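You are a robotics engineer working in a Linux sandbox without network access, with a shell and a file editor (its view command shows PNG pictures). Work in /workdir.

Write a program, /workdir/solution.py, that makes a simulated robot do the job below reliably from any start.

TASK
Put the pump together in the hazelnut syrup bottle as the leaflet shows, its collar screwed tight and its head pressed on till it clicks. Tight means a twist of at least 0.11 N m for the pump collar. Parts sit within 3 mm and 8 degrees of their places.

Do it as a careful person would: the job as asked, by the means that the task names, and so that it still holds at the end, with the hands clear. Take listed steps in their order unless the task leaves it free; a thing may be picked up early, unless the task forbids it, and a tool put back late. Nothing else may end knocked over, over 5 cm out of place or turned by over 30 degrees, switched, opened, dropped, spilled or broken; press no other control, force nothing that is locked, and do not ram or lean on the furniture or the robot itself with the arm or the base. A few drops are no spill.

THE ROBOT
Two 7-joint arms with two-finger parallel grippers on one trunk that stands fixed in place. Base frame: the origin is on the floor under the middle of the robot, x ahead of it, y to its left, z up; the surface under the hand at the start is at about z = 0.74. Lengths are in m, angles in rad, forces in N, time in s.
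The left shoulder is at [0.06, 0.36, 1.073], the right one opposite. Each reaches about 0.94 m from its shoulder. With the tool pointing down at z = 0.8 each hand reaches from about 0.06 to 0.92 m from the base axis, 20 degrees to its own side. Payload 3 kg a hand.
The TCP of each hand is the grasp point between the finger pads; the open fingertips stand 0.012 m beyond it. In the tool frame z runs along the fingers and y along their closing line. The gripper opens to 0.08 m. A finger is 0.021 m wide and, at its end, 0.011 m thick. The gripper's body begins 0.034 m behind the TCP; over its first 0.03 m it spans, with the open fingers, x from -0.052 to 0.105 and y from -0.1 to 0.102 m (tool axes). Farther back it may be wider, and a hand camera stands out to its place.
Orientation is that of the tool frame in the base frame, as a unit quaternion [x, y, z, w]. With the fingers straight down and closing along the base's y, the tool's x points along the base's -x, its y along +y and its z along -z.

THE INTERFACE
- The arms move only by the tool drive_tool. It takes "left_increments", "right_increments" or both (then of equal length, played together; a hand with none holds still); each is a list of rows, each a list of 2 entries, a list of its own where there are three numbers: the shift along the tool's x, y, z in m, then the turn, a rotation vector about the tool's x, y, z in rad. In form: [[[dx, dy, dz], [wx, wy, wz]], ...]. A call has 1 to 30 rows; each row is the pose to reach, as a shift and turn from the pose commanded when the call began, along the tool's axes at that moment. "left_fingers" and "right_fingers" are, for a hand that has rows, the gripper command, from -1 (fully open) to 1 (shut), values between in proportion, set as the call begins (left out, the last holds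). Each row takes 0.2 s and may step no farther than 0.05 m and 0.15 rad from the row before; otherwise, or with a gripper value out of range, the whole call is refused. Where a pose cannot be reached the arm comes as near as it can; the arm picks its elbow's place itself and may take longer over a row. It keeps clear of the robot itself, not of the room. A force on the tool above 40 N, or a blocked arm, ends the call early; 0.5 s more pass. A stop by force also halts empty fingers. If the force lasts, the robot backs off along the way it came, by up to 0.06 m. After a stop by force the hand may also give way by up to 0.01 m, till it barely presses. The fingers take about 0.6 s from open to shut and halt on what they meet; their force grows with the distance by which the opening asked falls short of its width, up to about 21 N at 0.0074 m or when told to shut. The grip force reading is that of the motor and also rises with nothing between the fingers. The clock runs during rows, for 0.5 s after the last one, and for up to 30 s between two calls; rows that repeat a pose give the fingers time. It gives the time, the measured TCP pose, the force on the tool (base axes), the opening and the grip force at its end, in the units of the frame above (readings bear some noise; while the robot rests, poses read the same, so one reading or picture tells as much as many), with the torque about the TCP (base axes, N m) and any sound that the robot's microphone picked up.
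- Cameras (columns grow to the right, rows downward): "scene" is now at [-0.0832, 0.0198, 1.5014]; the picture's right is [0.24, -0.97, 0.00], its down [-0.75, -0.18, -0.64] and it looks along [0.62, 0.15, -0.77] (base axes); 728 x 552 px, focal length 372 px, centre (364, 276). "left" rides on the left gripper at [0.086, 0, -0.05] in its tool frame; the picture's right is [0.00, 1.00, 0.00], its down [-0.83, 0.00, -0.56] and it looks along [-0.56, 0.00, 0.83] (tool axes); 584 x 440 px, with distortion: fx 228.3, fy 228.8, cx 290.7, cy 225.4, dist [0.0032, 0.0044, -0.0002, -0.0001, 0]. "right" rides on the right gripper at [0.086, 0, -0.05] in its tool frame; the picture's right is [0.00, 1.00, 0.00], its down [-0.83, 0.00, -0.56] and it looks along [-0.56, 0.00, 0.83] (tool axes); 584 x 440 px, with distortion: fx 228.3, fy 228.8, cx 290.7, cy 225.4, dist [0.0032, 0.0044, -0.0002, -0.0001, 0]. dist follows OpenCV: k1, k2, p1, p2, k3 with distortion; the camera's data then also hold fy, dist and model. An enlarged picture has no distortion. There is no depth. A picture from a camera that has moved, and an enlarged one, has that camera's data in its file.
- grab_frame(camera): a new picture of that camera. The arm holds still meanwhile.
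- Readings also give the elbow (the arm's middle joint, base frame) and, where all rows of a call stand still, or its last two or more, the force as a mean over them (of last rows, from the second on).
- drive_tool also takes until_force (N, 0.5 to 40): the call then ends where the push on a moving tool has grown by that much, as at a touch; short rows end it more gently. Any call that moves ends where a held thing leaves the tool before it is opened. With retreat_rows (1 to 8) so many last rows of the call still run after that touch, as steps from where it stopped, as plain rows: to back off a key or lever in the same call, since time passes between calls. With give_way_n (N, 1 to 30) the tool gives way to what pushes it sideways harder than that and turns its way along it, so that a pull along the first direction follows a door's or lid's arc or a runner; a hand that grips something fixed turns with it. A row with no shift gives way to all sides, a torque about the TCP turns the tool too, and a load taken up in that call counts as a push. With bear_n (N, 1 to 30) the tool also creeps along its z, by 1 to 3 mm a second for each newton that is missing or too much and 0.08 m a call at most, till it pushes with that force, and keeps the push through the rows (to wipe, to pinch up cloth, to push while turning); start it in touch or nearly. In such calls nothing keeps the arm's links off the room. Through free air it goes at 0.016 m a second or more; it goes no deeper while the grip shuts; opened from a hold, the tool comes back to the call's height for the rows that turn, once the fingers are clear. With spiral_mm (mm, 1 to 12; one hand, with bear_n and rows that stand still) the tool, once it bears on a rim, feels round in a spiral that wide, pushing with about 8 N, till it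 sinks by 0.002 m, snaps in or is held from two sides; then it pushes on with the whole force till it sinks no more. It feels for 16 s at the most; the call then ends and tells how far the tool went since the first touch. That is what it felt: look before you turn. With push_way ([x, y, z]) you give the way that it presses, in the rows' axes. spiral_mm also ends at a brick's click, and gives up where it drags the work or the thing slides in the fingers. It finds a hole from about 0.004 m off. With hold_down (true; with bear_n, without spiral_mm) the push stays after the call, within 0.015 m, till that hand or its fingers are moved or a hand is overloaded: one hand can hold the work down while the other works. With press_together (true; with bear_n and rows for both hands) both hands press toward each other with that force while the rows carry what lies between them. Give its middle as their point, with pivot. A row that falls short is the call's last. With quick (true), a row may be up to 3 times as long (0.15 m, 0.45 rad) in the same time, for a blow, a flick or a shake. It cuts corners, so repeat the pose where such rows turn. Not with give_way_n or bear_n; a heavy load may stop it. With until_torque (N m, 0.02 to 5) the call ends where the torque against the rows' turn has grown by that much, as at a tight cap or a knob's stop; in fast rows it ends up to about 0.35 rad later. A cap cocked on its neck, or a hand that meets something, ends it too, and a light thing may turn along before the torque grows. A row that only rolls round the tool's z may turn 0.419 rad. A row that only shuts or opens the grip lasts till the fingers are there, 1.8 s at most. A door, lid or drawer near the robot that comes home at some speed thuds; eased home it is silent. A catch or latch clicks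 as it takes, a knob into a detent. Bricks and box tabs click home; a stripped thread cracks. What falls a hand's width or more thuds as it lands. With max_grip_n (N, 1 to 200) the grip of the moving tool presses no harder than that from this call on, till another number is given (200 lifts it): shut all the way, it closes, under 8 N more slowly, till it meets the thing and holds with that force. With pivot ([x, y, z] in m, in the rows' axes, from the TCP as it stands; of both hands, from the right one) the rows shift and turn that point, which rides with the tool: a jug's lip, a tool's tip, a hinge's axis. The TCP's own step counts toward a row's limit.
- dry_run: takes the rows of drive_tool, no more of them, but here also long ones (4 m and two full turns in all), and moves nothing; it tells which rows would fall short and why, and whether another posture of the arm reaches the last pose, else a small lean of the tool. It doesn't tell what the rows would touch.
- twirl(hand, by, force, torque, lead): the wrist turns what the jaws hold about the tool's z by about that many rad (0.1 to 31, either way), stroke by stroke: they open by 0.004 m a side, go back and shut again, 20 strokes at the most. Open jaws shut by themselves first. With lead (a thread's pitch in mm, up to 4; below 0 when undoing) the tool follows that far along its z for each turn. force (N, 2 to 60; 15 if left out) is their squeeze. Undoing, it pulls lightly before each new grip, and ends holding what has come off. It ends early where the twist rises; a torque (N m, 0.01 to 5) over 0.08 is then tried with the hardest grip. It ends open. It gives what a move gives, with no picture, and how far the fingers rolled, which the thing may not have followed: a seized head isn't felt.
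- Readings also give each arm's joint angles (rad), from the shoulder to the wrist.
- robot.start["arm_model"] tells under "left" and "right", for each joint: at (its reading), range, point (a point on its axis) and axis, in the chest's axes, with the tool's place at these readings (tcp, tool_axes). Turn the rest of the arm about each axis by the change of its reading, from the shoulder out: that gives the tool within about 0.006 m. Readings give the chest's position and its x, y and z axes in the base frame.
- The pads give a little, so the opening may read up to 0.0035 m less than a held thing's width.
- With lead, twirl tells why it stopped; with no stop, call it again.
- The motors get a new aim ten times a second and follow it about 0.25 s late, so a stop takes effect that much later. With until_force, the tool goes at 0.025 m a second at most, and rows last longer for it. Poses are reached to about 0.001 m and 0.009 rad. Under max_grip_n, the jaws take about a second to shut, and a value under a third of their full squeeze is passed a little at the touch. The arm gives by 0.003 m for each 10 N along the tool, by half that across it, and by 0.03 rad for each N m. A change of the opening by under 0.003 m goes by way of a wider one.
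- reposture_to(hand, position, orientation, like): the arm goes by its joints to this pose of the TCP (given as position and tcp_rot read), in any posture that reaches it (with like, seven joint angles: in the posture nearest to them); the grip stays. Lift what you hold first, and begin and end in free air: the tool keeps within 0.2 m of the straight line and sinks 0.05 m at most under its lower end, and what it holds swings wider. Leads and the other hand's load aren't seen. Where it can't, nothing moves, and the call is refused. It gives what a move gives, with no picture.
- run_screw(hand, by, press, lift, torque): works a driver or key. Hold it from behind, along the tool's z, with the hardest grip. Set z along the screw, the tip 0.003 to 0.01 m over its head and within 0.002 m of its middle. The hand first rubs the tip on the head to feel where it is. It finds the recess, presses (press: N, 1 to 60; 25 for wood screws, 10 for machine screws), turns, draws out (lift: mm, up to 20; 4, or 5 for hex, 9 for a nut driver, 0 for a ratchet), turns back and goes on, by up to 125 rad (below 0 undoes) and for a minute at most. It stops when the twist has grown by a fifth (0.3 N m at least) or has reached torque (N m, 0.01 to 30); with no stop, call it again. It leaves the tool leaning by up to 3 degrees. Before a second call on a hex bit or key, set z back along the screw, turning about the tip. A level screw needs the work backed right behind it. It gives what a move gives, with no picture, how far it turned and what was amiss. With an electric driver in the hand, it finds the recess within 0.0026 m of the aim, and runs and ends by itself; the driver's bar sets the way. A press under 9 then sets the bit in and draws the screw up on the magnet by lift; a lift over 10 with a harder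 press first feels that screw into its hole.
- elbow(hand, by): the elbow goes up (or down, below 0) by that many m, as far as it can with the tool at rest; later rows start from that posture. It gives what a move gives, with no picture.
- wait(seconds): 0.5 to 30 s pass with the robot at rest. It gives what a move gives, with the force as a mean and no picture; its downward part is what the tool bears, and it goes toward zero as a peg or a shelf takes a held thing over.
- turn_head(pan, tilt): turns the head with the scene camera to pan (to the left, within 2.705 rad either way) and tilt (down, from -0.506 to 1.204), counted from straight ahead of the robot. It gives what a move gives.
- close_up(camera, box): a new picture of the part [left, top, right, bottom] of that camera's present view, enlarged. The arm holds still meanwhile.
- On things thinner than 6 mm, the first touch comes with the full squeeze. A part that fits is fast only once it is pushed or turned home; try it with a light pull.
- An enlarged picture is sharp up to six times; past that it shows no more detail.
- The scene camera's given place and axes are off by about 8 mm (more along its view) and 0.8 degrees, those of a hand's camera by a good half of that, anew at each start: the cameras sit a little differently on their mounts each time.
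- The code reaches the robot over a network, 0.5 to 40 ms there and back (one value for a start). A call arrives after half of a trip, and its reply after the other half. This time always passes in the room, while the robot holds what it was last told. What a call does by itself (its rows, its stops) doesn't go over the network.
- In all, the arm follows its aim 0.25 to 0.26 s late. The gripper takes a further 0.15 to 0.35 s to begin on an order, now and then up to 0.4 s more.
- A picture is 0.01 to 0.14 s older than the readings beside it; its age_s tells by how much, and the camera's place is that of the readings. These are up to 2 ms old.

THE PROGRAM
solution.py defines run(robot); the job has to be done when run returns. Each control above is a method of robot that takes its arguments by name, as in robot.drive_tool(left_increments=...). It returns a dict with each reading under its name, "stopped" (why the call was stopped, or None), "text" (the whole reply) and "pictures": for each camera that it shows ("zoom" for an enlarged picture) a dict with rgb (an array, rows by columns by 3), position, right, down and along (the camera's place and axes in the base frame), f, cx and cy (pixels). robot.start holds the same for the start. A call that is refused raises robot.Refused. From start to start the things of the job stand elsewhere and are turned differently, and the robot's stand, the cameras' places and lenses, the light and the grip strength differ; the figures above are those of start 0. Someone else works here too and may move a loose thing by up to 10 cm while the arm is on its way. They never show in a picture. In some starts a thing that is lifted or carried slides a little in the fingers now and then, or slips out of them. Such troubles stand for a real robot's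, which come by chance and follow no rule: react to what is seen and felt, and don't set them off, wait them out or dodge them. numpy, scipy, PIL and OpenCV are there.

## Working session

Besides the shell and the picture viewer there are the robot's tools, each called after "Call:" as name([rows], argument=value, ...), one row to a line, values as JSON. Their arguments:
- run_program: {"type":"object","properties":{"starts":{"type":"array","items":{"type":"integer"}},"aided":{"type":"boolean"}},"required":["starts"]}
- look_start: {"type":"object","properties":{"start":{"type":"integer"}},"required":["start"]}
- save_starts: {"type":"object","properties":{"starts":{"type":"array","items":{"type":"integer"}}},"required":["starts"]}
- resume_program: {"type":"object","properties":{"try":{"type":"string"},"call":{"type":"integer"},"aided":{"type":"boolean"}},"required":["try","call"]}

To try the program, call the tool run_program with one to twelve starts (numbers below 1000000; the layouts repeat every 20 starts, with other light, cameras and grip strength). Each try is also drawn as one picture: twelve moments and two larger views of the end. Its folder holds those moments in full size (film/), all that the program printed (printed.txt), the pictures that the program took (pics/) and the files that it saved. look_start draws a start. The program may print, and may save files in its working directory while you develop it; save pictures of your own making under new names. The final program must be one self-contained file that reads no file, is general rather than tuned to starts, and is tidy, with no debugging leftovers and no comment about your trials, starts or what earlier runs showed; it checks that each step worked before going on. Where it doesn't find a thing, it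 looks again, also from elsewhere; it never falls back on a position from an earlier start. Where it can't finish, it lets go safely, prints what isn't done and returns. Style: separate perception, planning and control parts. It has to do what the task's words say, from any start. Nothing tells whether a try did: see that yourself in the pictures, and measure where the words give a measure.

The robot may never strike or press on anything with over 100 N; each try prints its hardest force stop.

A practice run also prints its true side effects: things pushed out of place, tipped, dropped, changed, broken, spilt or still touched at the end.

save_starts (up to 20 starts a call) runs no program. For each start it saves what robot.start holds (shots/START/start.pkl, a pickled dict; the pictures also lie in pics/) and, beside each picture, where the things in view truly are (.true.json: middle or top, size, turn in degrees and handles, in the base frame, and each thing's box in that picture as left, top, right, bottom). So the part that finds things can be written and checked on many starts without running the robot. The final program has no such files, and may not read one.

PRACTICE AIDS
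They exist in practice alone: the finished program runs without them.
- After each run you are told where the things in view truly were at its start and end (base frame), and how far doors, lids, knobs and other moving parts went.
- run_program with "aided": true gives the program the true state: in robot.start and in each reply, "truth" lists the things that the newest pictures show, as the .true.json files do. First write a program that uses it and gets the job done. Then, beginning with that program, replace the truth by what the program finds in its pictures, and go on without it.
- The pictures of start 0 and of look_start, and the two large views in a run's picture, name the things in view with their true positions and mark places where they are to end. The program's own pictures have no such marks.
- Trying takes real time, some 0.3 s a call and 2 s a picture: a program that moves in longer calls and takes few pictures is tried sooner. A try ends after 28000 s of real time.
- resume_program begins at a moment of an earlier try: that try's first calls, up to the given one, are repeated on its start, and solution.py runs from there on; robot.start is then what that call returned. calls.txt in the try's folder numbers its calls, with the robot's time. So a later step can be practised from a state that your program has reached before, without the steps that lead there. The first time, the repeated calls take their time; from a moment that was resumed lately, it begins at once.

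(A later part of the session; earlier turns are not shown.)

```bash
            self.steps.pop(0)

    def finish(self):
        """Sets down what is still held, takes the hands clear and tells what is left to do."""
        for hand in self.in_turn():
            for action in ([self.set_down] if hand.part else []) + [self.back_off, self.park]:
                try:
                    action(hand)
                except (Setback, hand.robot.Refused) as setback:
                    print(f"While clearing the {hand.side} hand: {setback}")
        print("Not done: " + ", ".join(name for name, _ in self.steps) if self.steps else "The pump is put together.")

    # Moving about and looking

    def other(self, hand):
        return self.hands[hand is self.hands[0]]

    def in_turn(self):
        return [self.worker, self.other(self.worker)]

    def park(self, hand):
        if length(hand.stance.p - hand.rest.p) > 0.02:
            hand.travel(hand.rest, self.scene.room())

    def take_turn(self, hand):
        """Parks the other hand, so that this one has the table to itself."""
        self.park(self.other(hand))
        self.worker = hand

    def back_off(self, hand):
        """Opens fingers that carry nothing and rises clear of the loose things."""
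        if hand.part and hand.width < 0.004:
            hand.part = hand.hold = None
        if not hand.part and hand.read("gripper_force") > 3:
            hand.let_go()
        hand.move(self.scene.room().route(hand.stance, hand.stance, hand.load)[0], step=GENTLE)

    def get_ready(self):
        for hand in self.hands:
            hand.go(hand.stance.at(np.maximum(hand.stance.p, hand.lookout.p * UP - [9, 9, 0])), hand.lookout)
            hand.ready_joints = hand.joints
        for hand in self.hands:
            if not hand.calibrate():
                hand.go(hand.lookout._replace(yaw=-30 * DEG * hand.sign))
                hand.calibrate()
        self.search(SEARCH_ORDER, needed=(LEAFLET, STAND, BOTTLE))

    def search(self, things, needed):
        """Looks for the things, from one pair of vantage points after another till the needed ones are found."""
        for x, y, z, yaw in VANTAGES:
            for hand in self.in_turn():
                hand.travel(Stance(np.array([x, y * hand.sign, z]), yaw * DEG * hand.sign), self.scene.room())
                if not hand.part and hand.width < FULL_OPENING - 0.005:
                    hand.set_opening(FULL_OPENING)
            things = self.scene.survey(self.hands, things)
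            if not set(things) & set(needed):
                return
        raise Setback("found no " + " and no ".join(thing.name for thing in things if thing in needed))

    def recover(self):
        for hand in self.in_turn():
            self.back_off(hand)
        away = self.scene.fitted + [hand.part for hand in self.hands] + [self.released]
        self.search([thing for thing in SEARCH_ORDER if thing not in away], needed=[BOTTLE])

    # Taking a part

    def install(self, part):
        if self.released is part:
            try:
                return self.confirm_seat(part)
            except Setback:
                self.released = None
        hand = next((hand for hand in self.hands if hand.part), None) or self.fetch(part)
        if hand.hold.axis[2] > 0.7:
            hand = self.hand_over(hand)
        if not self.can_deliver(hand, part, hand.hold):
            self.set_down(hand)
            hand = self.fetch(part)
        self.insert(hand)
        self.confirm_seat(part)

    def can_deliver(self, hand, part, hold):
        room, foot = self.scene.room(), np.r_[self.scene.mouth[:2], self.scene.mouth[2] + 0.002]
        return any(hand.way_to(stance, room, 0.04, hand.lookout, hand.ready_joints, hold(part.shape.skin))
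                   for stance in placings(hold, foot, 0, self.spout if part is HEAD else None))

    def choose_grasp(self, part):
        """The cheapest hand and grasp, if possible one that also gets the part to the bottle."""
        pose, bottle, second_best, verdicts = self.scene.poses[part], self.scene.poses[BOTTLE], None, {}
        for room in (self.scene.room(), self.scene.room(wary=False)):
            options = []
            for (cost, grasp), hand, laps in itertools.product(grasps(part, pose, room), self.hands, (-1, 0, 1)):
                stance = grasp.stance._replace(yaw=grasp.stance.yaw + laps * math.tau)
                eye = (stance.raised(HOVER).tool @ hand.mount).p
                hidden = BOTTLE.shape.hides(bottle.local(pose(part.shape.core)), bottle.local(eye)).mean()
                across = -hand.sign * (pose.p[1] + bottle.p[1])
                if -4.6 < stance.yaw < 2.8:
                    options.append((cost + 3 * hidden + 0.25 * abs(stance.yaw) + 1.5 * across + 0.3 * (hand is not self.worker),
                                    hand, grasp._replace(stance=stance)))
            for _, hand, grasp in sorted(options, key=lambda option: option[0]):
                kind = (hand, round(upright_lean(grasp.hold), 1), part is HEAD and round(spout_yaw(grasp.hold, 0), 1))
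                if verdicts.get(kind) is False and second_best:
                    continue
                if not hand.way_to(grasp.stance, room, grasp.opening, hand.lookout, hand.ready_joints):
                    continue
                if kind not in verdicts:
                    verdicts[kind] = (self.plan_hand_over(hand, part, grasp.hold) is not None if grasp.hold.axis[2] > 0.7
                                      else self.can_deliver(hand, part, grasp.hold))
                if verdicts[kind]:
                    return hand, grasp, room
                second_best = second_best or (hand, grasp, room)
        if second_best is None:
            raise Setback(f"no hand can grip the {part.name} where it is")
        return second_best

    def fetch(self, part):
        """Picks the part up; gives the hand that holds it."""
        scene = self.scene
        if part not in scene.poses:
            self.search([part], needed=[part])
        hand, grasp, room = self.choose_grasp(part)
        self.take_turn(hand)
        hand.travel(room.route(grasp.stance, grasp.stance, hand.load)[0], room)
        scene.check_bottle_roughly(hand)
        hand.set_opening(grasp.opening)
        if stand_gap(scene.poses[STAND], grasp.stance.p) < 0.04 and part is not BARREL:
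            scene.check_stand(hand)
        for reach in (8 * MM, 3 * MM):
            grasp = regrasp(part, scene.check_part(hand, part, reach), grasp)
            if scene.room(wary=False).hand_clearance(grasp.stance, grasp.opening) < -MM:
                raise Setback(f"there is no room for that grasp of the {part.name}")
            hand.go(hand.stance.at([*grasp.stance.p[:2], hand.stance.p[2]]))
            hand.go(grasp.stance.raised(HOVER), until_force=5)
        hand.settle(grasp.stance.raised(HOVER - 0.01))
        hand.go(grasp.stance.raised(0.004), step=GENTLE, until_force=4)
        hand.move(grasp.stance, step=0.0015, until_force=4)
        hold = centred(hand.tool.inverse() @ grasp.stance.tool @ grasp.hold)
        if not hand.grip(grasp.width):
            hand.set_opening(max(grasp.opening, hand.width + 0.008))
            raise Setback(f"the fingers did not close on the {part.name}")
        hand.part, hand.hold = part, hold
        del scene.poses[part]
        hand.go(hand.stance.raised(0.07), step=GENTLE)
        return hand

    def plan_hand_over(self, giver, part, hold):
        """Stances in which the giver offers the part's top and the other hand, facing it, takes that."""
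        taker, room = self.other(giver), self.scene.room()
        offer = Stance(np.array([0.45, 0.01 * giver.sign, 1.12]), math.pi / 2 * giver.sign,
                       wrap(upright_lean(hold) + math.pi / 2))
        if not giver.way_to(offer, room, 0.04, giver.lookout, giver.ready_joints):
            return None
        for _, grasp in sorted(takings(part, offer.tool @ hold, -offer.yaw), key=lambda option: option[0]):
            if taker.way_to(backed(grasp.stance, 0.07), room, grasp.opening, taker.lookout, taker.ready_joints):
                return offer, grasp
        return None

    def hand_over(self, giver):
        """Passes a part held by its foot to the other hand, which takes it by its top."""
        part, taker, room = giver.part, self.other(giver), self.scene.room()
        self.take_turn(giver)
        plan = self.plan_hand_over(giver, part, giver.hold)
        if plan is None:
            raise Setback(f"the hands cannot meet with the {part.name}")
        giver.travel(plan[0], room)
        taker.set_opening(plan[1].opening)
        taker.travel(backed(plan[1].stance, 0.14), room)
        try:
            self.scene.check_hold(giver)
            pose = giver.tool @ giver.hold
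            _, grasp = min(takings(part, pose, plan[1].stance.yaw), key=lambda option: abs(option[1].stance.roll - plan[1].stance.roll))
            taker.go(backed(grasp.stance, 0.05))
            taker.settle(backed(grasp.stance, 0.025))
            taker.go(grasp.stance, step=CREEP, until_force=4)
            if not taker.grip(grasp.width):
                taker.set_opening(grasp.opening)
                raise Setback(f"the other hand did not get hold of the {part.name}")
            taker.part, taker.hold = part, centred(taker.tool.inverse() @ pose)
            giver.let_go()
            giver.go(backed(giver.stance, 0.04), backed(giver.stance, 0.16), step=2 * GENTLE)
        finally:
            taker.move(backed(taker.stance, 0.0 if taker.part else 0.14), step=2 * GENTLE)
        self.take_turn(taker)
        return taker

    def set_down(self, hand):
        """Stands the held part on a free spot of the table."""
        part, room = hand.part, self.scene.room()
        self.take_turn(hand)
        for spot in free_spots(room):
            for stance in placings(hand.hold, spot + 0.01 * UP, hand.stance.yaw):
                if hand.way_to(stance, room, hand.width + 0.014):
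                    hand.travel(stance.raised(0.03), room)
                    self.scene.check_hold(hand)
                    hand.move(carrying(hand.hold, stance.yaw, spot - 0.002 * UP), step=CREEP, until_force=3)
                    self.scene.poses[part] = resting(part, about_z(heading((hand.tool @ hand.hold).R[:, 0])), spot, TABLE)
                    hand.let_go()
                    return self.back_off(hand)
        raise Setback(f"there is no place to set the {part.name} down")

    # Putting a part in

    def insert(self, hand):
        """Carries the held part to the bottle, lowers it into its place and lets go."""
        scene, part = self.scene, hand.part
        self.take_turn(hand)
        room, spout = scene.room(), self.spout if part is HEAD else None
        options = placings(hand.hold, scene.mouth + 0.002 * UP, hand.stance.yaw, spout)
        stance = next((each for each in options if hand.way_to(each, room, 0.04)), None)
        if stance is None:
            hand.straighten(room)
            raise Setback(f"there is no way to the bottle with the {part.name}")
        yaw = stance.yaw
        if abs(stance.lean) > 35 * DEG:
            hand.travel(Stance(scene.mouth + 0.06 * UP, yaw), room)
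            scene.check_mouth(hand)
        hand.travel(stance.raised(0.028), room)
        for _ in range(3):
            before = scene.mouth
            scene.check_hold(hand)
            scene.check_mouth(hand)
            if spout is not None:
                yaw += wrap(spout_yaw(hand.hold, spout) - yaw)
            if length(scene.mouth - before) < 0.004:
                break
            hand.go(carrying(hand.hold, yaw, scene.mouth + 0.03 * UP), step=GENTLE)
        self.lower(hand, yaw)
        self.released, self.expected = part, hand.tool @ hand.hold
        hand.let_go()
        self.back_off(hand)

    def lower(self, hand, yaw):
        """Feels the part into the mouth, trying a little to either side where it meets the rim, and on to its place."""
        scene, part = self.scene, hand.part
        bottom = np.r_[scene.poses[BOTTLE].p[:2], release_height(part, hand.hold)]
        inside = {BARREL: 0.012, COLLAR: 0.036, HEAD: 0.0035}.get(part, 0.005)
        hand.go(carrying(hand.hold, yaw, scene.mouth + 0.02 * UP), step=GENTLE)
        for aside in ((0, 0), (1, 0), (-1, 0), (2, 0), (-2, 0), (0, 1), (0, -1)):
            mouth = scene.mouth + about_z(yaw) @ [*aside, 0] * 1.1 * MM
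            hand.settle(carrying(hand.hold, yaw, mouth + (0.004 if part is not COLLAR else -0.022) * UP))
            if hand.move(carrying(hand.hold, yaw, mouth - inside * UP), step=0.002, until_force=3.5):
                break
            print("   rim", (hand.tool(hand.hold.p) - mouth) / MM)
        else:
            raise Setback(f"the {part.name} does not go in")
        if part is HEAD:
            return self.press_home(hand, yaw, np.r_[mouth[:2], bottom[2]])
        if part is COLLAR:
            hand.move(carrying(hand.hold, yaw, bottom + 0.009 * UP), step=0.002, until_force=5)
        elif part is not BARREL:
            bottom[:2] = mouth[:2]
        if bottom[2] < hand.tool(hand.hold.p)[2] - 0.012:
            hand.move(carrying(hand.hold, yaw, bottom + 0.007 * UP), step=0.005, until_force=5)
        on_seat = bottom[2] < TABLE + part.seat + THREAD_DEPTH * (part is COLLAR) + 0.5 * MM
        hand.move(carrying(hand.hold, yaw, bottom - 0.002 * on_seat * UP), step=0.0015, until_force=4)
        short = hand.tool(hand.hold.p)[2] - bottom[2]
        print("   short", short / MM, hand.read("ft_force"))
        if short > 0.004:
            raise Setback(f"the {part.name} stops {short / MM:.0f} mm short of its place")

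    def press_home(self, hand, yaw, seat):
        """Presses the head down in small steps till it clicks."""
        for depth in np.arange(0.005, -0.008, -0.0015):
            hand.move(carrying(hand.hold, yaw, seat + depth * UP), step=0.001, until_force=20)
            print("   press", depth, hand.tool(hand.hold.p)[2] - seat[2], hand.read("ft_force"), "snap" in hand.readings["text"])
            if any(sound in hand.readings["text"] for sound in ("snap", "click")):
                return
            if hand.read("ft_force")[2] > 28:
                break
        raise Setback("the head did not click")

    def confirm_seat(self, part):
        """Looks whether the released part has come to its place."""
        scene, hand = self.scene, self.worker
        self.over_bottle(hand, 0.045)
        seat = scene.seat_of(part) + THREAD_DEPTH * (part is COLLAR) * UP
        if part is SPRING:
            hand.go(Stance(scene.mouth + [0, 0, 0.05] + about_z(hand.stance.yaw) @ [0.06, 0, 0], hand.stance.yaw))
            hand.close_view([scene.mouth], 0.02)
            pose = Pose(seat)
        else:
            rotation = about_z(heading(self.expected.R[:, 0])) if part is HEAD else np.eye(3)
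            pose = scene.check_seat(hand, part, Pose(seat, rotation), np.arange(-0.006, 0.015, 0.001))
        if pose is None or length(pose.p - seat) > 0.004 or pose.tilt > 7 * DEG:
            raise Setback(f"the {part.name} is not in its place")
        scene.poses[part] = Pose(np.r_[pose.p[:2], pose.p[2] if part is COLLAR else seat[2]], pose.R)
        scene.fitted.append(part)
        self.released = None

    def over_bottle(self, hand, height):
        """Brings the open hand over the bottle, pointing down, so far above the pump."""
        self.take_turn(hand)
        room, top = self.scene.room(), TABLE + (self.released.seat + self.released.shape.height if self.released else 0)
        place = np.r_[self.scene.mouth[:2], max(top, self.scene.mouth[2]) + height]
        for yaw in sorted(hand.stance.yaw + span(math.pi, 30 * DEG), key=lambda yaw: abs(yaw - hand.stance.yaw)):
            if hand.way_to(Stance(place, yaw), room, hand.width):
                break
        else:
            yaw = 0.0
        hand.travel(Stance(place, yaw), room)
        if hand.width < 0.045:
            hand.set_opening(0.05)

    # Screwing the collar down

    def screw_down(self):
        scene, hand = self.scene, self.worker
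        self.over_bottle(hand, 0.025)
        height = scene.poses[COLLAR].p[2] + COLLAR.from_top.limit + FINGERTIP + MM
        seated = TABLE + COLLAR.seat + COLLAR.from_top.limit + FINGERTIP + MM
        for stroke in range(10):
            self.grip_collar(hand, height)
            room_to_turn = hand.joints[6] - hand.arm.limits[6, 0] - 0.35
            stalled = self.turn_collar(hand, room_to_turn, seated, 10 if stroke == 0 else 22)
            home = hand.stance.p[2] < seated + 0.0025
            tight = stalled and home and self.tighten(hand)
            if stalled and not home:
                hand.drive([((0, 0, 0), (0, 0, -0.2 * k)) for k in range(1, 1 + min(10, int(hand.spare_turn(1) / 0.2)))] or np.zeros((1, 2, 3)), bear_n=5)
            hand.stay(4, bear_n=1)
            hand.set_opening(0.044)
            height = hand.stance.p[2] + 0.5 * MM
            print("   stroke", stroke, stalled, (height - seated) / MM)
            if tight:
                break
        else:
            raise Setback("the collar does not get tight")
        self.back_off(hand)
        scene.poses[COLLAR] = Pose(np.r_[scene.poses[COLLAR].p[:2], TABLE + COLLAR.seat])
        pose = scene.check_seat(hand, COLLAR, scene.poses[COLLAR], np.arange(-0.003, 0.012, 0.001))
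        if pose is None or pose.p[2] > TABLE + COLLAR.seat + 0.003:
            raise Setback("the collar is not screwed home")

    def grip_collar(self, hand, height):
        """Winds the wrist back, centres the fingers on the bottle and shuts them on the collar."""
        yaw = hand.stance.yaw + hand.spare_turn(1)
        hand.go(Stance(hand.stance.p, yaw))
        self.scene.check_bottle(hand, 3 * MM)
        for rise in (0, 0.002):
            goal = Stance(np.r_[self.scene.poses[BOTTLE].p[:2], height + rise], yaw)
            hand.go(goal.at([*goal.p[:2], hand.stance.p[2]]), goal, step=GENTLE, until_force=5)
            hand.settle(goal)
            if hand.grip(COLLAR.from_top.width):
                return
            hand.set_opening(0.044)
        raise Setback("the fingers did not close on the collar")

    @staticmethod
    def turn_collar(hand, angle, seated, push):
        """Turns the collar clockwise, slowly near its seat; tells whether it stalled."""
        hand.stay(3, bear_n=push)
        while angle > 0.3:
            far = (hand.stance.p[2] + 0.3 * MM * push - seated - 0.0015) / THREAD_PITCH * math.tau
            far = (hand.stance.p[2] - seated - 0.001) / THREAD_PITCH * math.tau
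            step, part = (0.3, min(far, angle)) if far > 0.9 else (0.1, min(3.0, angle))
            rows = [((0, 0, 0), (0, 0, step * k)) for k in range(1, 1 + int(part / step + 1e-6))]
            goal = hand.stance._replace(yaw=hand.stance.yaw - step * len(rows))
            done = hand.drive(rows, near=hand.stance.towards(goal, 1, 0.5), bear_n=push, until_torque=0.09)
            print("   turn", len(rows), step, (hand.stance.p[2] - seated) / MM, hand.read("ft_force"), hand.read("ft_torque"), hand.readings["stopped"])
            if not done:
                return True
            angle -= step * len(rows)
        return False

    @staticmethod
    def tighten(hand):
        """Bears the bottle down so that it keeps still, and turns on in small steps till the twist is enough."""
        hand.stay(4, bear_n=27)
        for _ in range(7):
            if hand.spare_turn(-1) < -0.2:
                break
            hand.drive([((0, 0, 0), (0, 0, angle)) for angle in (0.03, 0.06, 0.06)], bear_n=27)
            twist = hand.twist(2)
            print("   twist", twist, hand.read("ft_force"))
            if twist > TIGHT and (twist + 2 * hand.twist(4)) / 3 > TIGHT:
                return True
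        return False

    def find_label(self):
        """Looks at the bottle from several sides, to learn which way the spout is to point."""
        hand, evidence = self.worker, 0
        self.over_bottle(hand, 0.045)
        first = hand.stance.yaw
        yaws = np.linspace(first - hand.spare_turn(-1), first + hand.spare_turn(1), 5)
        for yaw in yaws:
            hand.go(hand.stance._replace(yaw=yaw))
            self.scene.check_bottle(hand, 3 * MM)
            evidence = evidence + label_evidence(hand.whole_view(), self.scene.poses[BOTTLE])
            self.spout, certainty = label_heading(evidence)
            print("   label", self.spout / DEG, certainty)


def run(robot):
    job = Job(robot)
    try:
        job.carry_out()
    finally:
        job.finish()
E
python - <<'E'
s=open('/workdir/src/00_base.py').read()
s=s.replace("from functools import cached_property","from functools import cached_property, partial").replace("import dataclass, field","import dataclass")
open('/workdir/src/00_base.py','w').write(s)
s=open('/workdir/src/30_plan.py').read()
s=s.replace('''def upright_lean(hold):''','''def regrasp(part, pose, grasp):
    """The same kind of grasp for the part's newly measured pose."""
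    before = grasp.stance.tool @ grasp.hold
    if before.axis @ pose.axis < 0:
        pose = end_for_end(part, pose)
    column = 2 if is_lying(pose) else 0
    turned = wrap(heading(pose.R[:, column]) - heading(before.R[:, column])) if column or part is HEAD else 0
    return grasp_at(part, pose, grasp.stance.yaw + turned, grasp.stance.lean, grasp.opening - grasp.width)


def centred(hold):
    """The hold after the flat pads have pushed the part's axis into the plane between them."""
    axis = unit(hold.axis * [1, 0, 1])
    return Pose(hold.p * [1, 0, 1], turn(np.cross(hold.axis, axis)) @ hold.R)


def backed(stance, distance):
    return stance.at(stance.p - distance * stance.tool.axis)


def takings(part, pose, yaw):
    """Yields, with their costs, the grasps of a hand at that yaw on the top of a part that is held out level."""
    level = Stance(pose.on_axis(part.from_top.limit + FINGERTIP + 0.005), yaw, -math.pi / 2)
    level = level._replace(yaw=yaw + wrap(heading(pose.axis) - yaw), lean=-math.acos(pose.axis[2]))
    spout = heading(level.tool.R.T @ pose.R[:, 0])
    for roll in wrap(np.add.outer([0, math.pi], span(20 * DEG, 10 * DEG)).ravel() + spout) if part is HEAD else [0]:
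        stance = level._replace(roll=roll)
        cost = abs(roll) + 2 * abs(math.sin(roll - spout)) * (part is HEAD)
        yield cost, Grasp(stance, part.from_top.width + 0.02, part.from_top.width, stance.tool.inverse() @ pose)


def upright_lean(hold):''')
open('/workdir/src/30_plan.py','w').write(s)
s=open('/workdir/src/40_control.py').read()
s=s.replace('''    def drive(self, rows''','''    def spare_turn(self, way):
        """How far the wrist of the hand pointing down can still turn counterclockwise (1) or clockwise (-1)."""
        return way * (self.arm.limits[6, int(way > 0)] - self.joints[6]) - 0.35

    def drive(self, rows''')
open('/workdir/src/40_control.py','w').write(s)
E
cat > dbg.py <<'E'


# ---------------- development hooks (not part of the final program) ----------------
import time as _time
np.set_printoptions(precision=2, suppress=True, linewidth=200)
_T = {}; _N = [0]; _t0 = _time.time(); _job = [None]
_NAMES = {BOTTLE: 'hazelnut syrup bottle', STAND: 'drying stand', BARREL: 'pump barrel', SPRING: 'pump spring', PLUNGER: 'pump plunger', COLLAR: 'pump collar', HEAD: 'pump head'}
class _Spy:
    def __init__(s, robot): s._r = robot; s.start = robot.start; s.Refused = robot.Refused; s.n = 0
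    def __getattr__(s, k):
        f = getattr(s._r, k)
        def g(**a):
            r = f(**a); s.n += 1; s.t = r.get('time_s', getattr(s, 't', 0))
            for t in r.get('truth') or []: _T[t['name']] = dict(t, n=s.n)
            h = [l for l in r['text'].split('\n') if 'heard' in l]
            if h: print('      [%d]' % s.n, h)
            if r.get('stopped'): print('      [%d] stopped:' % s.n, r['stopped'][:150])
            return r
        return g
def _err(thing, pose):
    t = _T.get(_NAMES.get(thing))
    if not t or t['n'] < _job[0].spy.n - 1: return 'at %s' % (pose.p * 1000).round(1)
    lo, hi = thing.shape.skin.min(0), thing.shape.skin.max(0)
    c = pose((lo + hi) / 2)
    return 'err %s tilt %.1f/%s true %s' % ((c - t['centre']) * 1000, pose.tilt / DEG, t['tilt'], t['centre'])
def _save(view, items, tag):
    im = cv2.resize(view.rgb, None, fx=1.5, fy=1.5, interpolation=cv2.INTER_CUBIC)
    for shape, pose, screens in items:
        for u, v in (view.project(outline(view, shape, pose, 0.8 * MM, screens)[0]) + 0.5) * 1.5 - 0.5:
            if abs(u) < 1e4 and abs(v) < 1e4: cv2.circle(im, (int(round(u)), int(round(v))), 1, (255, 255, 0), -1)
    cv2.imwrite('dbg_%04d_%s.jpg' % (_job[0].spy.n, tag), im[::-1, ::-1, ::-1], [1, 80])
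_track, _find_hold, _identify = track, find_hold, identify
_quiet = [False]
import pickle as _pickle
def _keep(kind, view, *args):
    v = {k: getattr(view, k) for k in ('size', 'focal', 'centre', 'distortion', 'opening')}
    v.update(rgb=cv2.imencode('.png', view.rgb)[1], tool=tuple(view.tool), camera=tuple(view.camera))
    with open('looks.pkl', 'ab') as f: _pickle.dump((kind, _job[0].spy.n, v, args, {k: t for k, t in _T.items() if t['n'] >= _job[0].spy.n - 1}), f)
_SHAPES = {t.shape: t.name for t in SEARCH_ORDER}
def track(view, thing, pose, screens, reach, *a, **k):
    m = _track(view, thing, pose, screens, reach, *a, **k)
    if not _quiet[0]:
        print('    [%d] track %s su %.2f vi %.2f moved %s %s' % (_job[0].spy.n, thing.name, m.support, m.visible, (m.pose.p - pose.p) * 1000, _err(thing, m.pose)))
        _save(view, [(thing.shape, m.pose, screens)], thing.name.split()[-1])
        _keep('track', view, thing.name, tuple(pose), [(_SHAPES[s], tuple(p)) for s, p in screens], reach, a, k)
    return m
def find_hold(view, part, hold):
    m = _find_hold(view, part, hold); hand = [h for h in _job[0].hands if h.part][0]
    print('    [%d] hold %s su %.2f vi %.2f moved %s pitch %.1f w %.1f %s' % (_job[0].spy.n, part.name, m.support, m.visible, (m.pose.p - hold.p) * 1000, wrap(upright_lean(m.pose) - upright_lean(hold)) / DEG, hand.width * 1000, _err(part, hand.tool @ m.pose)))
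    _save(view, [(part.shape, m.pose, [])], 'hold'); _keep('hold', view, part.name, tuple(hold), tuple(hand.tool))
    return m
def identify(views, thing, point, known):
    _quiet[0] = True; c, p = _identify(views, thing, point, known); _quiet[0] = False
    print('    [%d] identify %s near %s credit %.2f %s' % (_job[0].spy.n, thing.name, point[:2] * 1000, c, _err(thing, p) if p else ''))
    return c, p
def _wrap(name, show=None):
    f = getattr(Job, name)
    def g(self, *a):
        print('  [%d t=%.0f real=%.0f] %s %s' % (self.spy.n, getattr(self.spy, 't', 0), _time.time() - _t0, name, [getattr(x, 'name', getattr(x, 'side', '')) for x in a]))
        r = f(self, *a)
        if show: print('     ->', show(r))
        return r
    setattr(Job, name, g)
_wrap('choose_grasp', lambda r: '%s p %s yaw %.0f lean %.0f open %.0f' % (r[0].side, r[1].stance.p * 1000, r[1].stance.yaw / DEG, r[1].stance.lean / DEG, r[1].opening * 1000))
for _n in ('insert', 'hand_over', 'set_down', 'recover', 'confirm_seat', 'screw_down', 'find_label', 'finish'): _wrap(_n)
def run(robot):
    import traceback
    spy = _Spy(robot); job = _job[0] = Job(spy); job.spy = spy
    try:
        job.carry_out()
    except Exception:
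        print(traceback.format_exc())
    job.finish()
E
cat > build.sh <<'E'
#!/bin/bash
cd /workdir; cat src/*.py > pump.py
if [ "$1" = dbg ]; then cat pump.py dbg.py > solution.py; fi
if [ "$1" = final ]; then cp pump.py solution.py; fi
E
./build.sh dbg; cat > t16.py <<'E'
from dev import *
class R:
    Refused=RuntimeError
for s in range(20+int(sys.argv[1]),40,2):
    d=load(s); T=d['truth']; r=R(); r.start=d['start']; job=Job(r); sc=job.scene; t0=time.time()
    V={side:view_of(d['wide'][side]['pictures'][side],M[s][side]) for side in('left','right')}
    p=seeds(LEAFLET,list(V.values()),{},1)[0][1]; sc.poses[LEAFLET]=Pose(p((0.01,0,0)),p.R)
    for th in SEARCH_ORDER[1:]:
        p=true_pose(th,T)
        if np.isnan(p.R).any():
            z=view_of(d['zoom']['left'][NAMES[th]],M[s]['left'],whole=V['left']); p=identify([z],th,p.p,sc.poses)[1]
        sc.poses[th]=p
    spout=heading(sc.poses[BOTTLE].R[:,0]); sc.put_bottle(sc.poses[BOTTLE])
    for h in job.hands:
        h.ready_joints=h.arm.follow(h.joints,[h.stance,h.stance.at([*h.stance.p[:2],1.09]),h.lookout],sc.room(),0.08)
    out=[]
    for part in PARTS:
        if part is HEAD: job.spout=spout
        try:
            h,g,room=job.choose_grasp(part); job.worker=h
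            ok=job.plan_hand_over(h,part,g.hold) is not None if g.hold.axis[2]>0.7 else job.can_deliver(h,part,g.hold)
            out.append('%s %s y%4.0f l%3.0f o%2.0f c%2.0f%s'%(part.name[:3],h.side[0],g.stance.yaw/DEG,g.stance.lean/DEG,(g.opening-g.width)*1000,room.hand_clearance(g.stance,g.opening)*1000,'' if ok else ' RELAY'))
        except Setback as e: out.append(str(e))
        sc.poses[part]=Pose(sc.seat_of(part)); sc.fitted.append(part)
    print(s,' | '.join(out),'%.0fs'%(time.time()-t0),flush=True)
E
python t16.py 0 > o_s.txt 2>&1 & python t16.py 1 > o_h.txt 2>&1; wait; sort o_s.txt o_h.txt
```

```text
20 bar l y   0 l  0 o16 c 4 | spr l y -15 l  0 o16 c 7 | plu l y-120 l 15 o16 c 2 | col l y -45 l  0 o16 c 3 | hea l y -65 l  0 o16 c 7 7s
21 bar l y   0 l  0 o16 c 4 | spr l y  15 l  0 o16 c 6 | plu r y   3 l-10 o16 c 7 | col r y   0 l  0 o16 c 3 | hea r y  60 l-30 o16 c 1 7s
22 bar l y   0 l  0 o16 c 4 | spr l y -15 l  0 o16 c 7 | plu l y   0 l  0 o16 c 7 | col r y -45 l  0 o16 c 3 | hea l y  -6 l  0 o16 c 7 6s
23 bar l y   0 l  0 o16 c 4 | spr r y  15 l  0 o16 c 7 | plu r y   0 l-15 o16 c 7 | col r y   0 l  0 o16 c 3 | hea l y  23 l  0 o16 c 7 7s
24 bar l y   0 l  0 o16 c 4 | spr r y  15 l  0 o16 c 5 | plu r y   0 l  0 o16 c 7 | col r y   0 l-15 o16 c 4 | hea r y  -3 l  0 o16 c 7 8s
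25 bar l y   0 l  0 o16 c 4 | spr l y -30 l  0 o16 c 7 | plu l y   0 l  0 o16 c 7 | col l y -45 l  0 o16 c 1 | hea l y-103 l-30 o 9 c 0 5s
26 bar l y   0 l  0 o16 c 4 | spr r y -15 l  0 o16 c 7 | plu r y   0 l  0 o16 c 7 | col l y   0 l  0 o16 c 3 | hea l y -68 l-15 o16 c 7 9s
27 bar r y   0 l  0 o16 c 4 | spr r y -15 l  0 o16 c 7 | plu r y   0 l  0 o16 c 7 | col r y   0 l  0 o16 c 3 | no hand can grip the head where it is 7s
28 bar l y   0 l  0 o16 c 4 | spr l y  15 l  0 o16 c 6 | plu l y   0 l  0 o16 c 7 | col l y   0 l  0 o16 c 3 | hea l y  26 l  0 o16 c 7 8s
29 bar l y   0 l  0 o16 c 4 | spr l y   7 l  0 o16 c 5 | plu l y   0 l  0 o16 c 7 | col l y   0 l  0 o16 c 3 | hea l y  30 l  0 o16 c 1 16s
30 bar l y   0 l  0 o16 c 4 | spr r y  60 l-15 o16 c 5 | plu r y  45 l  0 o16 c 7 | col r y   0 l  0 o16 c 3 | hea l y  21 l  0 o16 c 7 8s
31 bar r y   0 l  0 o16 c 4 | spr r y -15 l  0 o16 c 5 | plu r y   0 l  0 o16 c 7 | col r y  15 l  0 o16 c 3 | hea r y  16 l  0 o16 c 7 5s
32 bar r y   0 l  0 o16 c 4 | spr r y -15 l  0 o16 c 7 | plu r y   0 l  0 o16 c 7 | col r y   0 l  0 o16 c 3 | hea r y  91 l  0 o16 c 7 5s
33 bar l y   0 l  0 o16 c 4 | spr r y  30 l  0 o16 c 7 | plu r y   0 l  0 o16 c 7 | col l y   0 l  0 o16 c 3 | hea r y  20 l  0 o16 c 7 6s
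34 bar r y   0 l  0 o16 c 4 | spr r y  30 l  0 o16 c 0 | plu l y -75 l 30 o16 c 6 | col r y   0 l  0 o16 c 3 | hea r y   3 l  0 o16 c 7 8s
35 bar l y   0 l  0 o16 c 4 | spr r y -45 l  0 o16 c 6 | plu r y   0 l  0 o16 c 7 | col l y   0 l  0 o16 c 3 | hea l y -41 l  0 o16 c 7 6s
36 bar l y   0 l  0 o16 c 4 | spr l y -15 l  0 o16 c 6 | plu r y  15 l  0 o16 c 7 | col r y -15 l  0 o16 c 3 | hea r y  12 l  0 o16 c 3 7s
37 bar l y   0 l  0 o16 c 4 | spr l y  30 l-15 o16 c 5 | plu r y   0 l  0 o16 c 7 | col r y   0 l  0 o16 c 3 | hea l y -78 l 15 o16 c 0 RELAY 6s
38 bar r y   0 l  0 o16 c 4 | spr r y   0 l  0 o16 c 6 | plu r y   0 l  0 o16 c 7 | col r y   0 l  0 o16 c 3 | hea r y   6 l  0 o16 c 7 5s
39 bar l y   0 l  0 o16 c 4 | spr l y -45 l  0 o16 c 6 | plu l y   0 l  0 o16 c 7 | col r y   0 l  0 o16 c 3 | hea l y   5 l  0 o16 c 7 5s
```

```bash
cd /workdir; ls; wc -l src/*.py dbg.py dev.py t16.py; cat build.sh; cat src/00_base.py src/10_models.py
```

```text
__pycache__
ba.py
build.sh
data
dbg.py
dev.py
fing.py
kin.py
last.py
lib.py
mont.py
o1.txt
o_c.txt
o_h.txt
o_p.txt
o_s.txt
pics
pump.py
runs
shots
solution.py
src
start0
t1.py
t10.py
t11.py
t12.py
t13.py
t14.py
t15.py
t16.py
t2.py
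t3.py
t4.py
t5.py
t6.py
t7.py
t8.py
t9.py
tab.py
vis.py
   104 src/00_base.py
   182 src/10_models.py
   250 src/20_view.py
   232 src/25_find.py
   303 src/30_plan.py
   177 src/40_control.py
   186 src/50_scene.py
   436 src/60_job.py
    73 dbg.py
    38 dev.py
    25 t16.py
  2006 total
#!/bin/bash
cd /workdir; cat src/*.py > pump.py
if [ "$1" = dbg ]; then cat pump.py dbg.py > solution.py; fi
if [ "$1" = final ]; then cp pump.py solution.py; fi
"""Puts the syrup pump together: barrel, spring, plunger, collar and head, in that order.

The file has these parts: geometry, models of the things, perception, planning, control, the job.
Lengths are in m and angles in rad, in the robot's base frame unless a name or comment says otherwise.
"""
import itertools
import math
from dataclasses import dataclass
from functools import cached_property, partial
from typing import NamedTuple

import cv2
import numpy as np
from scipy.optimize import least_squares
from scipy.spatial.transform import Rotation

MM = 1e-3
DEG = math.pi / 180
UP = np.array([0.0, 0.0, 1.0])


class Setback(Exception):
    """A step did not work out; the job looks again and has another go."""


# ======================================================================================
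# Geometry
# ======================================================================================

def unit(vectors):
    vectors = np.asarray(vectors, float)
    return vectors / np.maximum(np.linalg.norm(vectors, axis=-1, keepdims=True), 1e-12)


def length(vector):
    return float(np.linalg.norm(vector))


def wrap(angle):
    return (angle + math.pi) % math.tau - math.pi


def heading(vector):
    return math.atan2(vector[1], vector[0])


def turn(rotation_vector):
    return Rotation.from_rotvec(rotation_vector).as_matrix()


def turn_of(matrix):
    return Rotation.from_matrix(matrix).as_rotvec()


def about_y(angle):
    c, s = math.cos(angle), math.sin(angle)
    return np.array([[c, 0, s], [0, 1.0, 0], [-s, 0, c]])


def about_z(angle):
    c, s = math.cos(angle), math.sin(angle)
    return np.array([[c, -s, 0], [s, c, 0], [0, 0, 1.0]])


def lattice(*axes):
    """Every combination of the values given for each axis, one combination a row."""
    return np.stack(np.meshgrid(*map(np.atleast_1d, axes), indexing="ij"), -1).reshape(-1, len(axes)).astype(float)


def span(reach, step):
    """Values from -reach to reach that include zero."""
    count = math.ceil(reach / step - 1e-9)
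    return np.arange(-count, count + 1) * step


class Pose(NamedTuple):
    """A place p and a rotation matrix R; calling it carries points out of its own frame."""
    p: np.ndarray
    R: np.ndarray = np.eye(3)

    def __call__(self, points):
        return np.asarray(points) @ self.R.T + self.p

    def __matmul__(self, other):
        return Pose(self(other.p), self.R @ other.R)

    def local(self, points):
        return (np.asarray(points) - self.p) @ self.R

    def inverse(self):
        return Pose(-self.p @ self.R, self.R.T)

    def on_axis(self, height):
        return self.p + height * self.axis

    @property
    def axis(self):
        return self.R[:, 2]

    @property
    def tilt(self):
        return math.acos(np.clip(self.R[2, 2], -1, 1))


# ======================================================================================
# Models of the things
# ======================================================================================

class Shape:
    """A solid of revolution about z with inner rims, and a bent round wire. Measures are given in mm."""

    def __init__(self, profile=(), rims=(), wire=(), wire_radius=0.0):
        self.profile = np.reshape(profile, (-1, 2)) * MM
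        self.rims = np.reshape(rims, (-1, 2)) * MM
        self.wire_radius = wire_radius * MM
        self.wire = np.reshape(wire, (-1, 3)) * MM
        if len(self.wire):
            run = np.r_[0, np.cumsum(np.linalg.norm(np.diff(self.wire, axis=0), axis=1))]
            marks = np.arange(0, run[-1], max(0.9 * MM, self.wire_radius / 3))
            self.wire = np.column_stack([np.interp(marks, run, column) for column in self.wire.T])

    @cached_property
    def skin(self):
        """Points spread over the surface."""
        angles = np.arange(12) * math.tau / 12
        ring = np.column_stack([np.cos(angles), np.sin(angles), 0 * angles])
        points = [ring * radius + z * UP for a, b in zip(self.profile, self.profile[1:])
                  for radius, z in np.linspace(a, b, 2 + int(length(b - a) / (10 * MM)))]
        points += [self.wire[::6] + self.wire_radius * side for side in np.vstack([np.eye(3), -np.eye(3)])]
        return np.vstack(points)

    @cached_property
    def core(self):
        """Points well inside the body, to sample its colour at."""
        if not len(self.profile):
            return self.wire[::5]
        heights = np.linspace(self.profile[0, 1], self.profile[-1, 1], 12)[1:-1]
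        sides = np.array([[0.6, 0, 0], [-0.6, 0, 0], [0, 0.6, 0], [0, -0.6, 0]])
        return np.vstack([sides * self.radius_at(z) + z * UP for z in heights] + [self.wire[::2]])

    @cached_property
    def middle(self):
        """The middle of the bulk."""
        if not len(self.profile) or not self.wire_radius and len(self.wire):
            return (self.wire.min(0) + self.wire.max(0)) / 2
        heights = np.linspace(self.profile[0, 1], self.profile[-1, 1], 100)
        return UP * np.average(heights, weights=self.radius_at(heights) ** 2)

    @cached_property
    def height(self):
        return float(self.skin[:, 2].max())

    def radius_at(self, z):
        heights = self.profile[:, 1] + np.arange(len(self.profile)) * 1e-9
        return np.interp(z, heights, self.profile[:, 0], left=0, right=0)

    def hides(self, points, eye):
        """Which of the points this shape hides from the eye, both given in the shape's frame."""
        rays = unit(eye - points)
        hidden = np.zeros(len(points), bool)
        if len(self.profile):
            size = 0.7 * self.height + self.profile[:, 0].max()
            nearest = np.maximum(((self.height / 2 * UP - points) * rays).sum(1) - size, 0)
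            steps = nearest[:, None] + np.r_[np.geomspace(0.8 * MM, 8 * MM, 7), np.linspace(10 * MM, 2 * size, 30)]
            probes = points[:, None] + rays[:, None] * steps[..., None]
            radius = np.minimum(self.radius_at(probes[..., 2] - 0.1 * MM), self.radius_at(probes[..., 2] + 0.1 * MM))
            hidden |= (np.hypot(probes[..., 0], probes[..., 1]) < radius - 0.15 * MM).any(1)
        if self.wire_radius:
            ahead = rays @ self.wire.T - (rays * points).sum(1)[:, None]
            squared = (self.wire ** 2).sum(1) - 2 * points @ self.wire.T + (points ** 2).sum(1)[:, None]
            hidden |= ((ahead > self.wire_radius) & (squared - ahead ** 2 < (0.93 * self.wire_radius) ** 2)).any(1)
        return hidden

    def contour(self, eye, step):
        """The edges seen from the eye, as points about a step apart and their tangents."""
        pieces = list(self._solid_edges(eye, step)) if len(self.profile) else []
        if len(self.wire):
            stride = max(1, round(step / length(self.wire[1] - self.wire[0])))
            line, along = self.wire[::stride], unit(np.gradient(self.wire, axis=0))[::stride]
            across = unit(np.cross(along, eye - line)) * self.wire_radius
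            pieces += [(line + across, along), (line - across, along)]
        points, tangents = (np.vstack(column) for column in zip(*pieces))
        seen = ~self.hides(points, eye)
        return points[seen], tangents[seen]

    def _solid_edges(self, eye, step):
        outline = np.vstack([[0, self.profile[0, 1]], self.profile, [0, self.profile[-1, 1]]])
        sides = np.diff(outline, axis=0)
        normals = unit(sides[:, ::-1] * [1, -1])
        distance, bearing = max(math.hypot(eye[0], eye[1]), 1e-6), heading(eye)

        def circle(radius, z):
            angles = np.linspace(0, math.tau, max(12, int(math.tau * radius / step)), endpoint=False)
            c, s = np.cos(angles + bearing), np.sin(angles + bearing)
            return angles, np.column_stack([radius * c, radius * s, z + 0 * c]), np.column_stack([-s, c, 0 * c])

        for (radius, z), before, after in zip(self.profile, normals, normals[1:]):
            if before[0] * after[1] - before[1] * after[0] > 0:
                angles, points, tangents = circle(radius, z)
                faces = [n[0] * (distance * np.cos(angles) - radius) + n[1] * (eye[2] - z) > 0 for n in (before, after)]
                yield points[faces[0] != faces[1]], tangents[faces[0] != faces[1]]
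        for radius, z in self.rims:
            yield circle(radius, z)[1:]
        for start, side, normal in zip(outline, sides, normals):
            count = min(int(length(side) / step), 30)
            if count == 0 or abs(normal[0]) < 0.05:
                continue
            cosine = (start[0] - normal[1] / normal[0] * (eye[2] - start[1])) / distance
            line = start + side * ((np.arange(count) + 0.5) / count)[:, None]
            for angle in (bearing + math.acos(cosine), bearing - math.acos(cosine)) if abs(cosine) < 1 else ():
                plane = np.array([[math.cos(angle), math.sin(angle), 0], UP])
                yield line @ plane, np.tile(unit(side) @ plane, (count, 1))


def coil(radius, wire, height, turns, closed):
    """The middle line of a spring whose first and last turns lie closed."""
    laps = np.linspace(0, turns, round(turns * 36) + 1)
    rise = wire * closed
    z = np.interp(laps, [0, closed, turns - closed, turns], [wire / 2, wire / 2 + rise, height - wire / 2 - rise, height - wire / 2])
    return np.column_stack([radius * np.cos(math.tau * laps), radius * np.sin(math.tau * laps), z])



def frame_wire(corners):
    return np.array([*corners, corners[0]], float)


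class Grip(NamedTuple):
    """Fingers that come from one end of a part may reach as far as this height on it, where it is this wide."""
    limit: float
    width: float


@dataclass(frozen=True, eq=False)
class Thing:
    """Something to find. It rests at one of the tilts; spins is how many of its turns look different upright."""
    name: str
    shape: Shape
    tone: str
    tilts: tuple = (0,)
    spins: int = 1


@dataclass(frozen=True, eq=False, kw_only=True)
class Part(Thing):
    """A part of the pump. Its foot ends at the seat; the fingers stay over the rim; both count from the table."""
    seat: float
    rim: float
    from_top: Grip
    from_side: Grip = None
    from_foot: Grip = None


TABLE = 0.74
STAND_HEIGHT = 0.012
THREAD_PITCH = 0.003
THREAD_DEPTH = 0.009
LABEL_HALF_ANGLE = 70 * DEG

LEAFLET = Thing("leaflet", Shape(wire=frame_wire([(0, -210, 0), (0, 210, 0), (153, 210, 265), (153, -210, 265)])), "pale")
STAND = Thing("drying stand", Shape([(9, 12), (9, 67)], wire=frame_wire(
    [(-27, -36, 12), (183, -36, 12), (183, 36, 12), (-27, 36, 12)])), "pale")
BOTTLE = Thing("bottle", Shape(
    [(26.85, 0), (29.5, 3.1), (29.5, 101), (27.3, 111.3), (17, 124), (14.3, 128.5), (13.95, 128.5), (13.95, 145.5)],
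    rims=[(12.2, 145.5)]), "amber")

BARREL = Part("barrel", Shape(
    [(2.9, 0), (2.9, 79.2), (3.5, 79.2), (10.35, 88.35), (10.35, 134.85), (13.2, 134.85), (13.2, 136.7),
     (10.35, 136.7), (10.35, 146)], rims=[(9.1, 146)]), "ivory", tilts=(0, 86.5),
    seat=0.011, rim=0.146, from_top=Grip(0.1367, 0.0207), from_side=Grip(0.111, 0.0207))
SPRING = Part("spring", Shape(wire=coil(6.75, 1.4, 36.1, 11, 0.8), wire_radius=0.7), "wiry", tilts=(0, 90), spins=4,
              seat=0.103, rim=0.157, from_top=Grip(0.0205, 0.0149), from_side=Grip(0.0185, 0.0149))
PLUNGER = Part("plunger", Shape(
    [(6.65, 0), (7.8, 1.15), (7.8, 13.8), (7, 14), (4.9, 14), (4.9, 52.3), (3.65, 54)]), "blue", tilts=(0, 94.3),
    seat=0.139, rim=0.157, from_top=Grip(0.034, 0.0098), from_side=Grip(0.028, 0.0098))
COLLAR = Part("collar", Shape(
    [(18.1, 0), (18.1, 17.8), (15.6, 19.8), (14.35, 19.8), (14.35, 30.8), (12.75, 33)],
    rims=[(5.6, 33), (15, 0)]), "dark", tilts=(0, 180, 90), seat=0.131, rim=0.146,
    from_top=Grip(0.0198, 0.0287), from_side=Grip(0.0198, 0.0287), from_foot=Grip(0.013, 0.0362))
HEAD = Part("head", Shape(
    [(8.5, 0), (8.5, 11.7), (13.4, 11.7), (15, 13.3), (15, 23), (12.8, 25.5)], rims=[(5.2, 0)],
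    wire=[(14, 0, 18.8), (44, 0, 18.5), (48.3, 0, 16), (51.1, 0, 9)], wire_radius=3.8), "dark",
    tilts=(0, 180, 90, -90), spins=24, seat=0.180, rim=0.164,
    from_top=Grip(0.009, 0.030), from_foot=Grip(0.0117, 0.017))
PARTS = (BARREL, SPRING, PLUNGER, COLLAR, HEAD)
```

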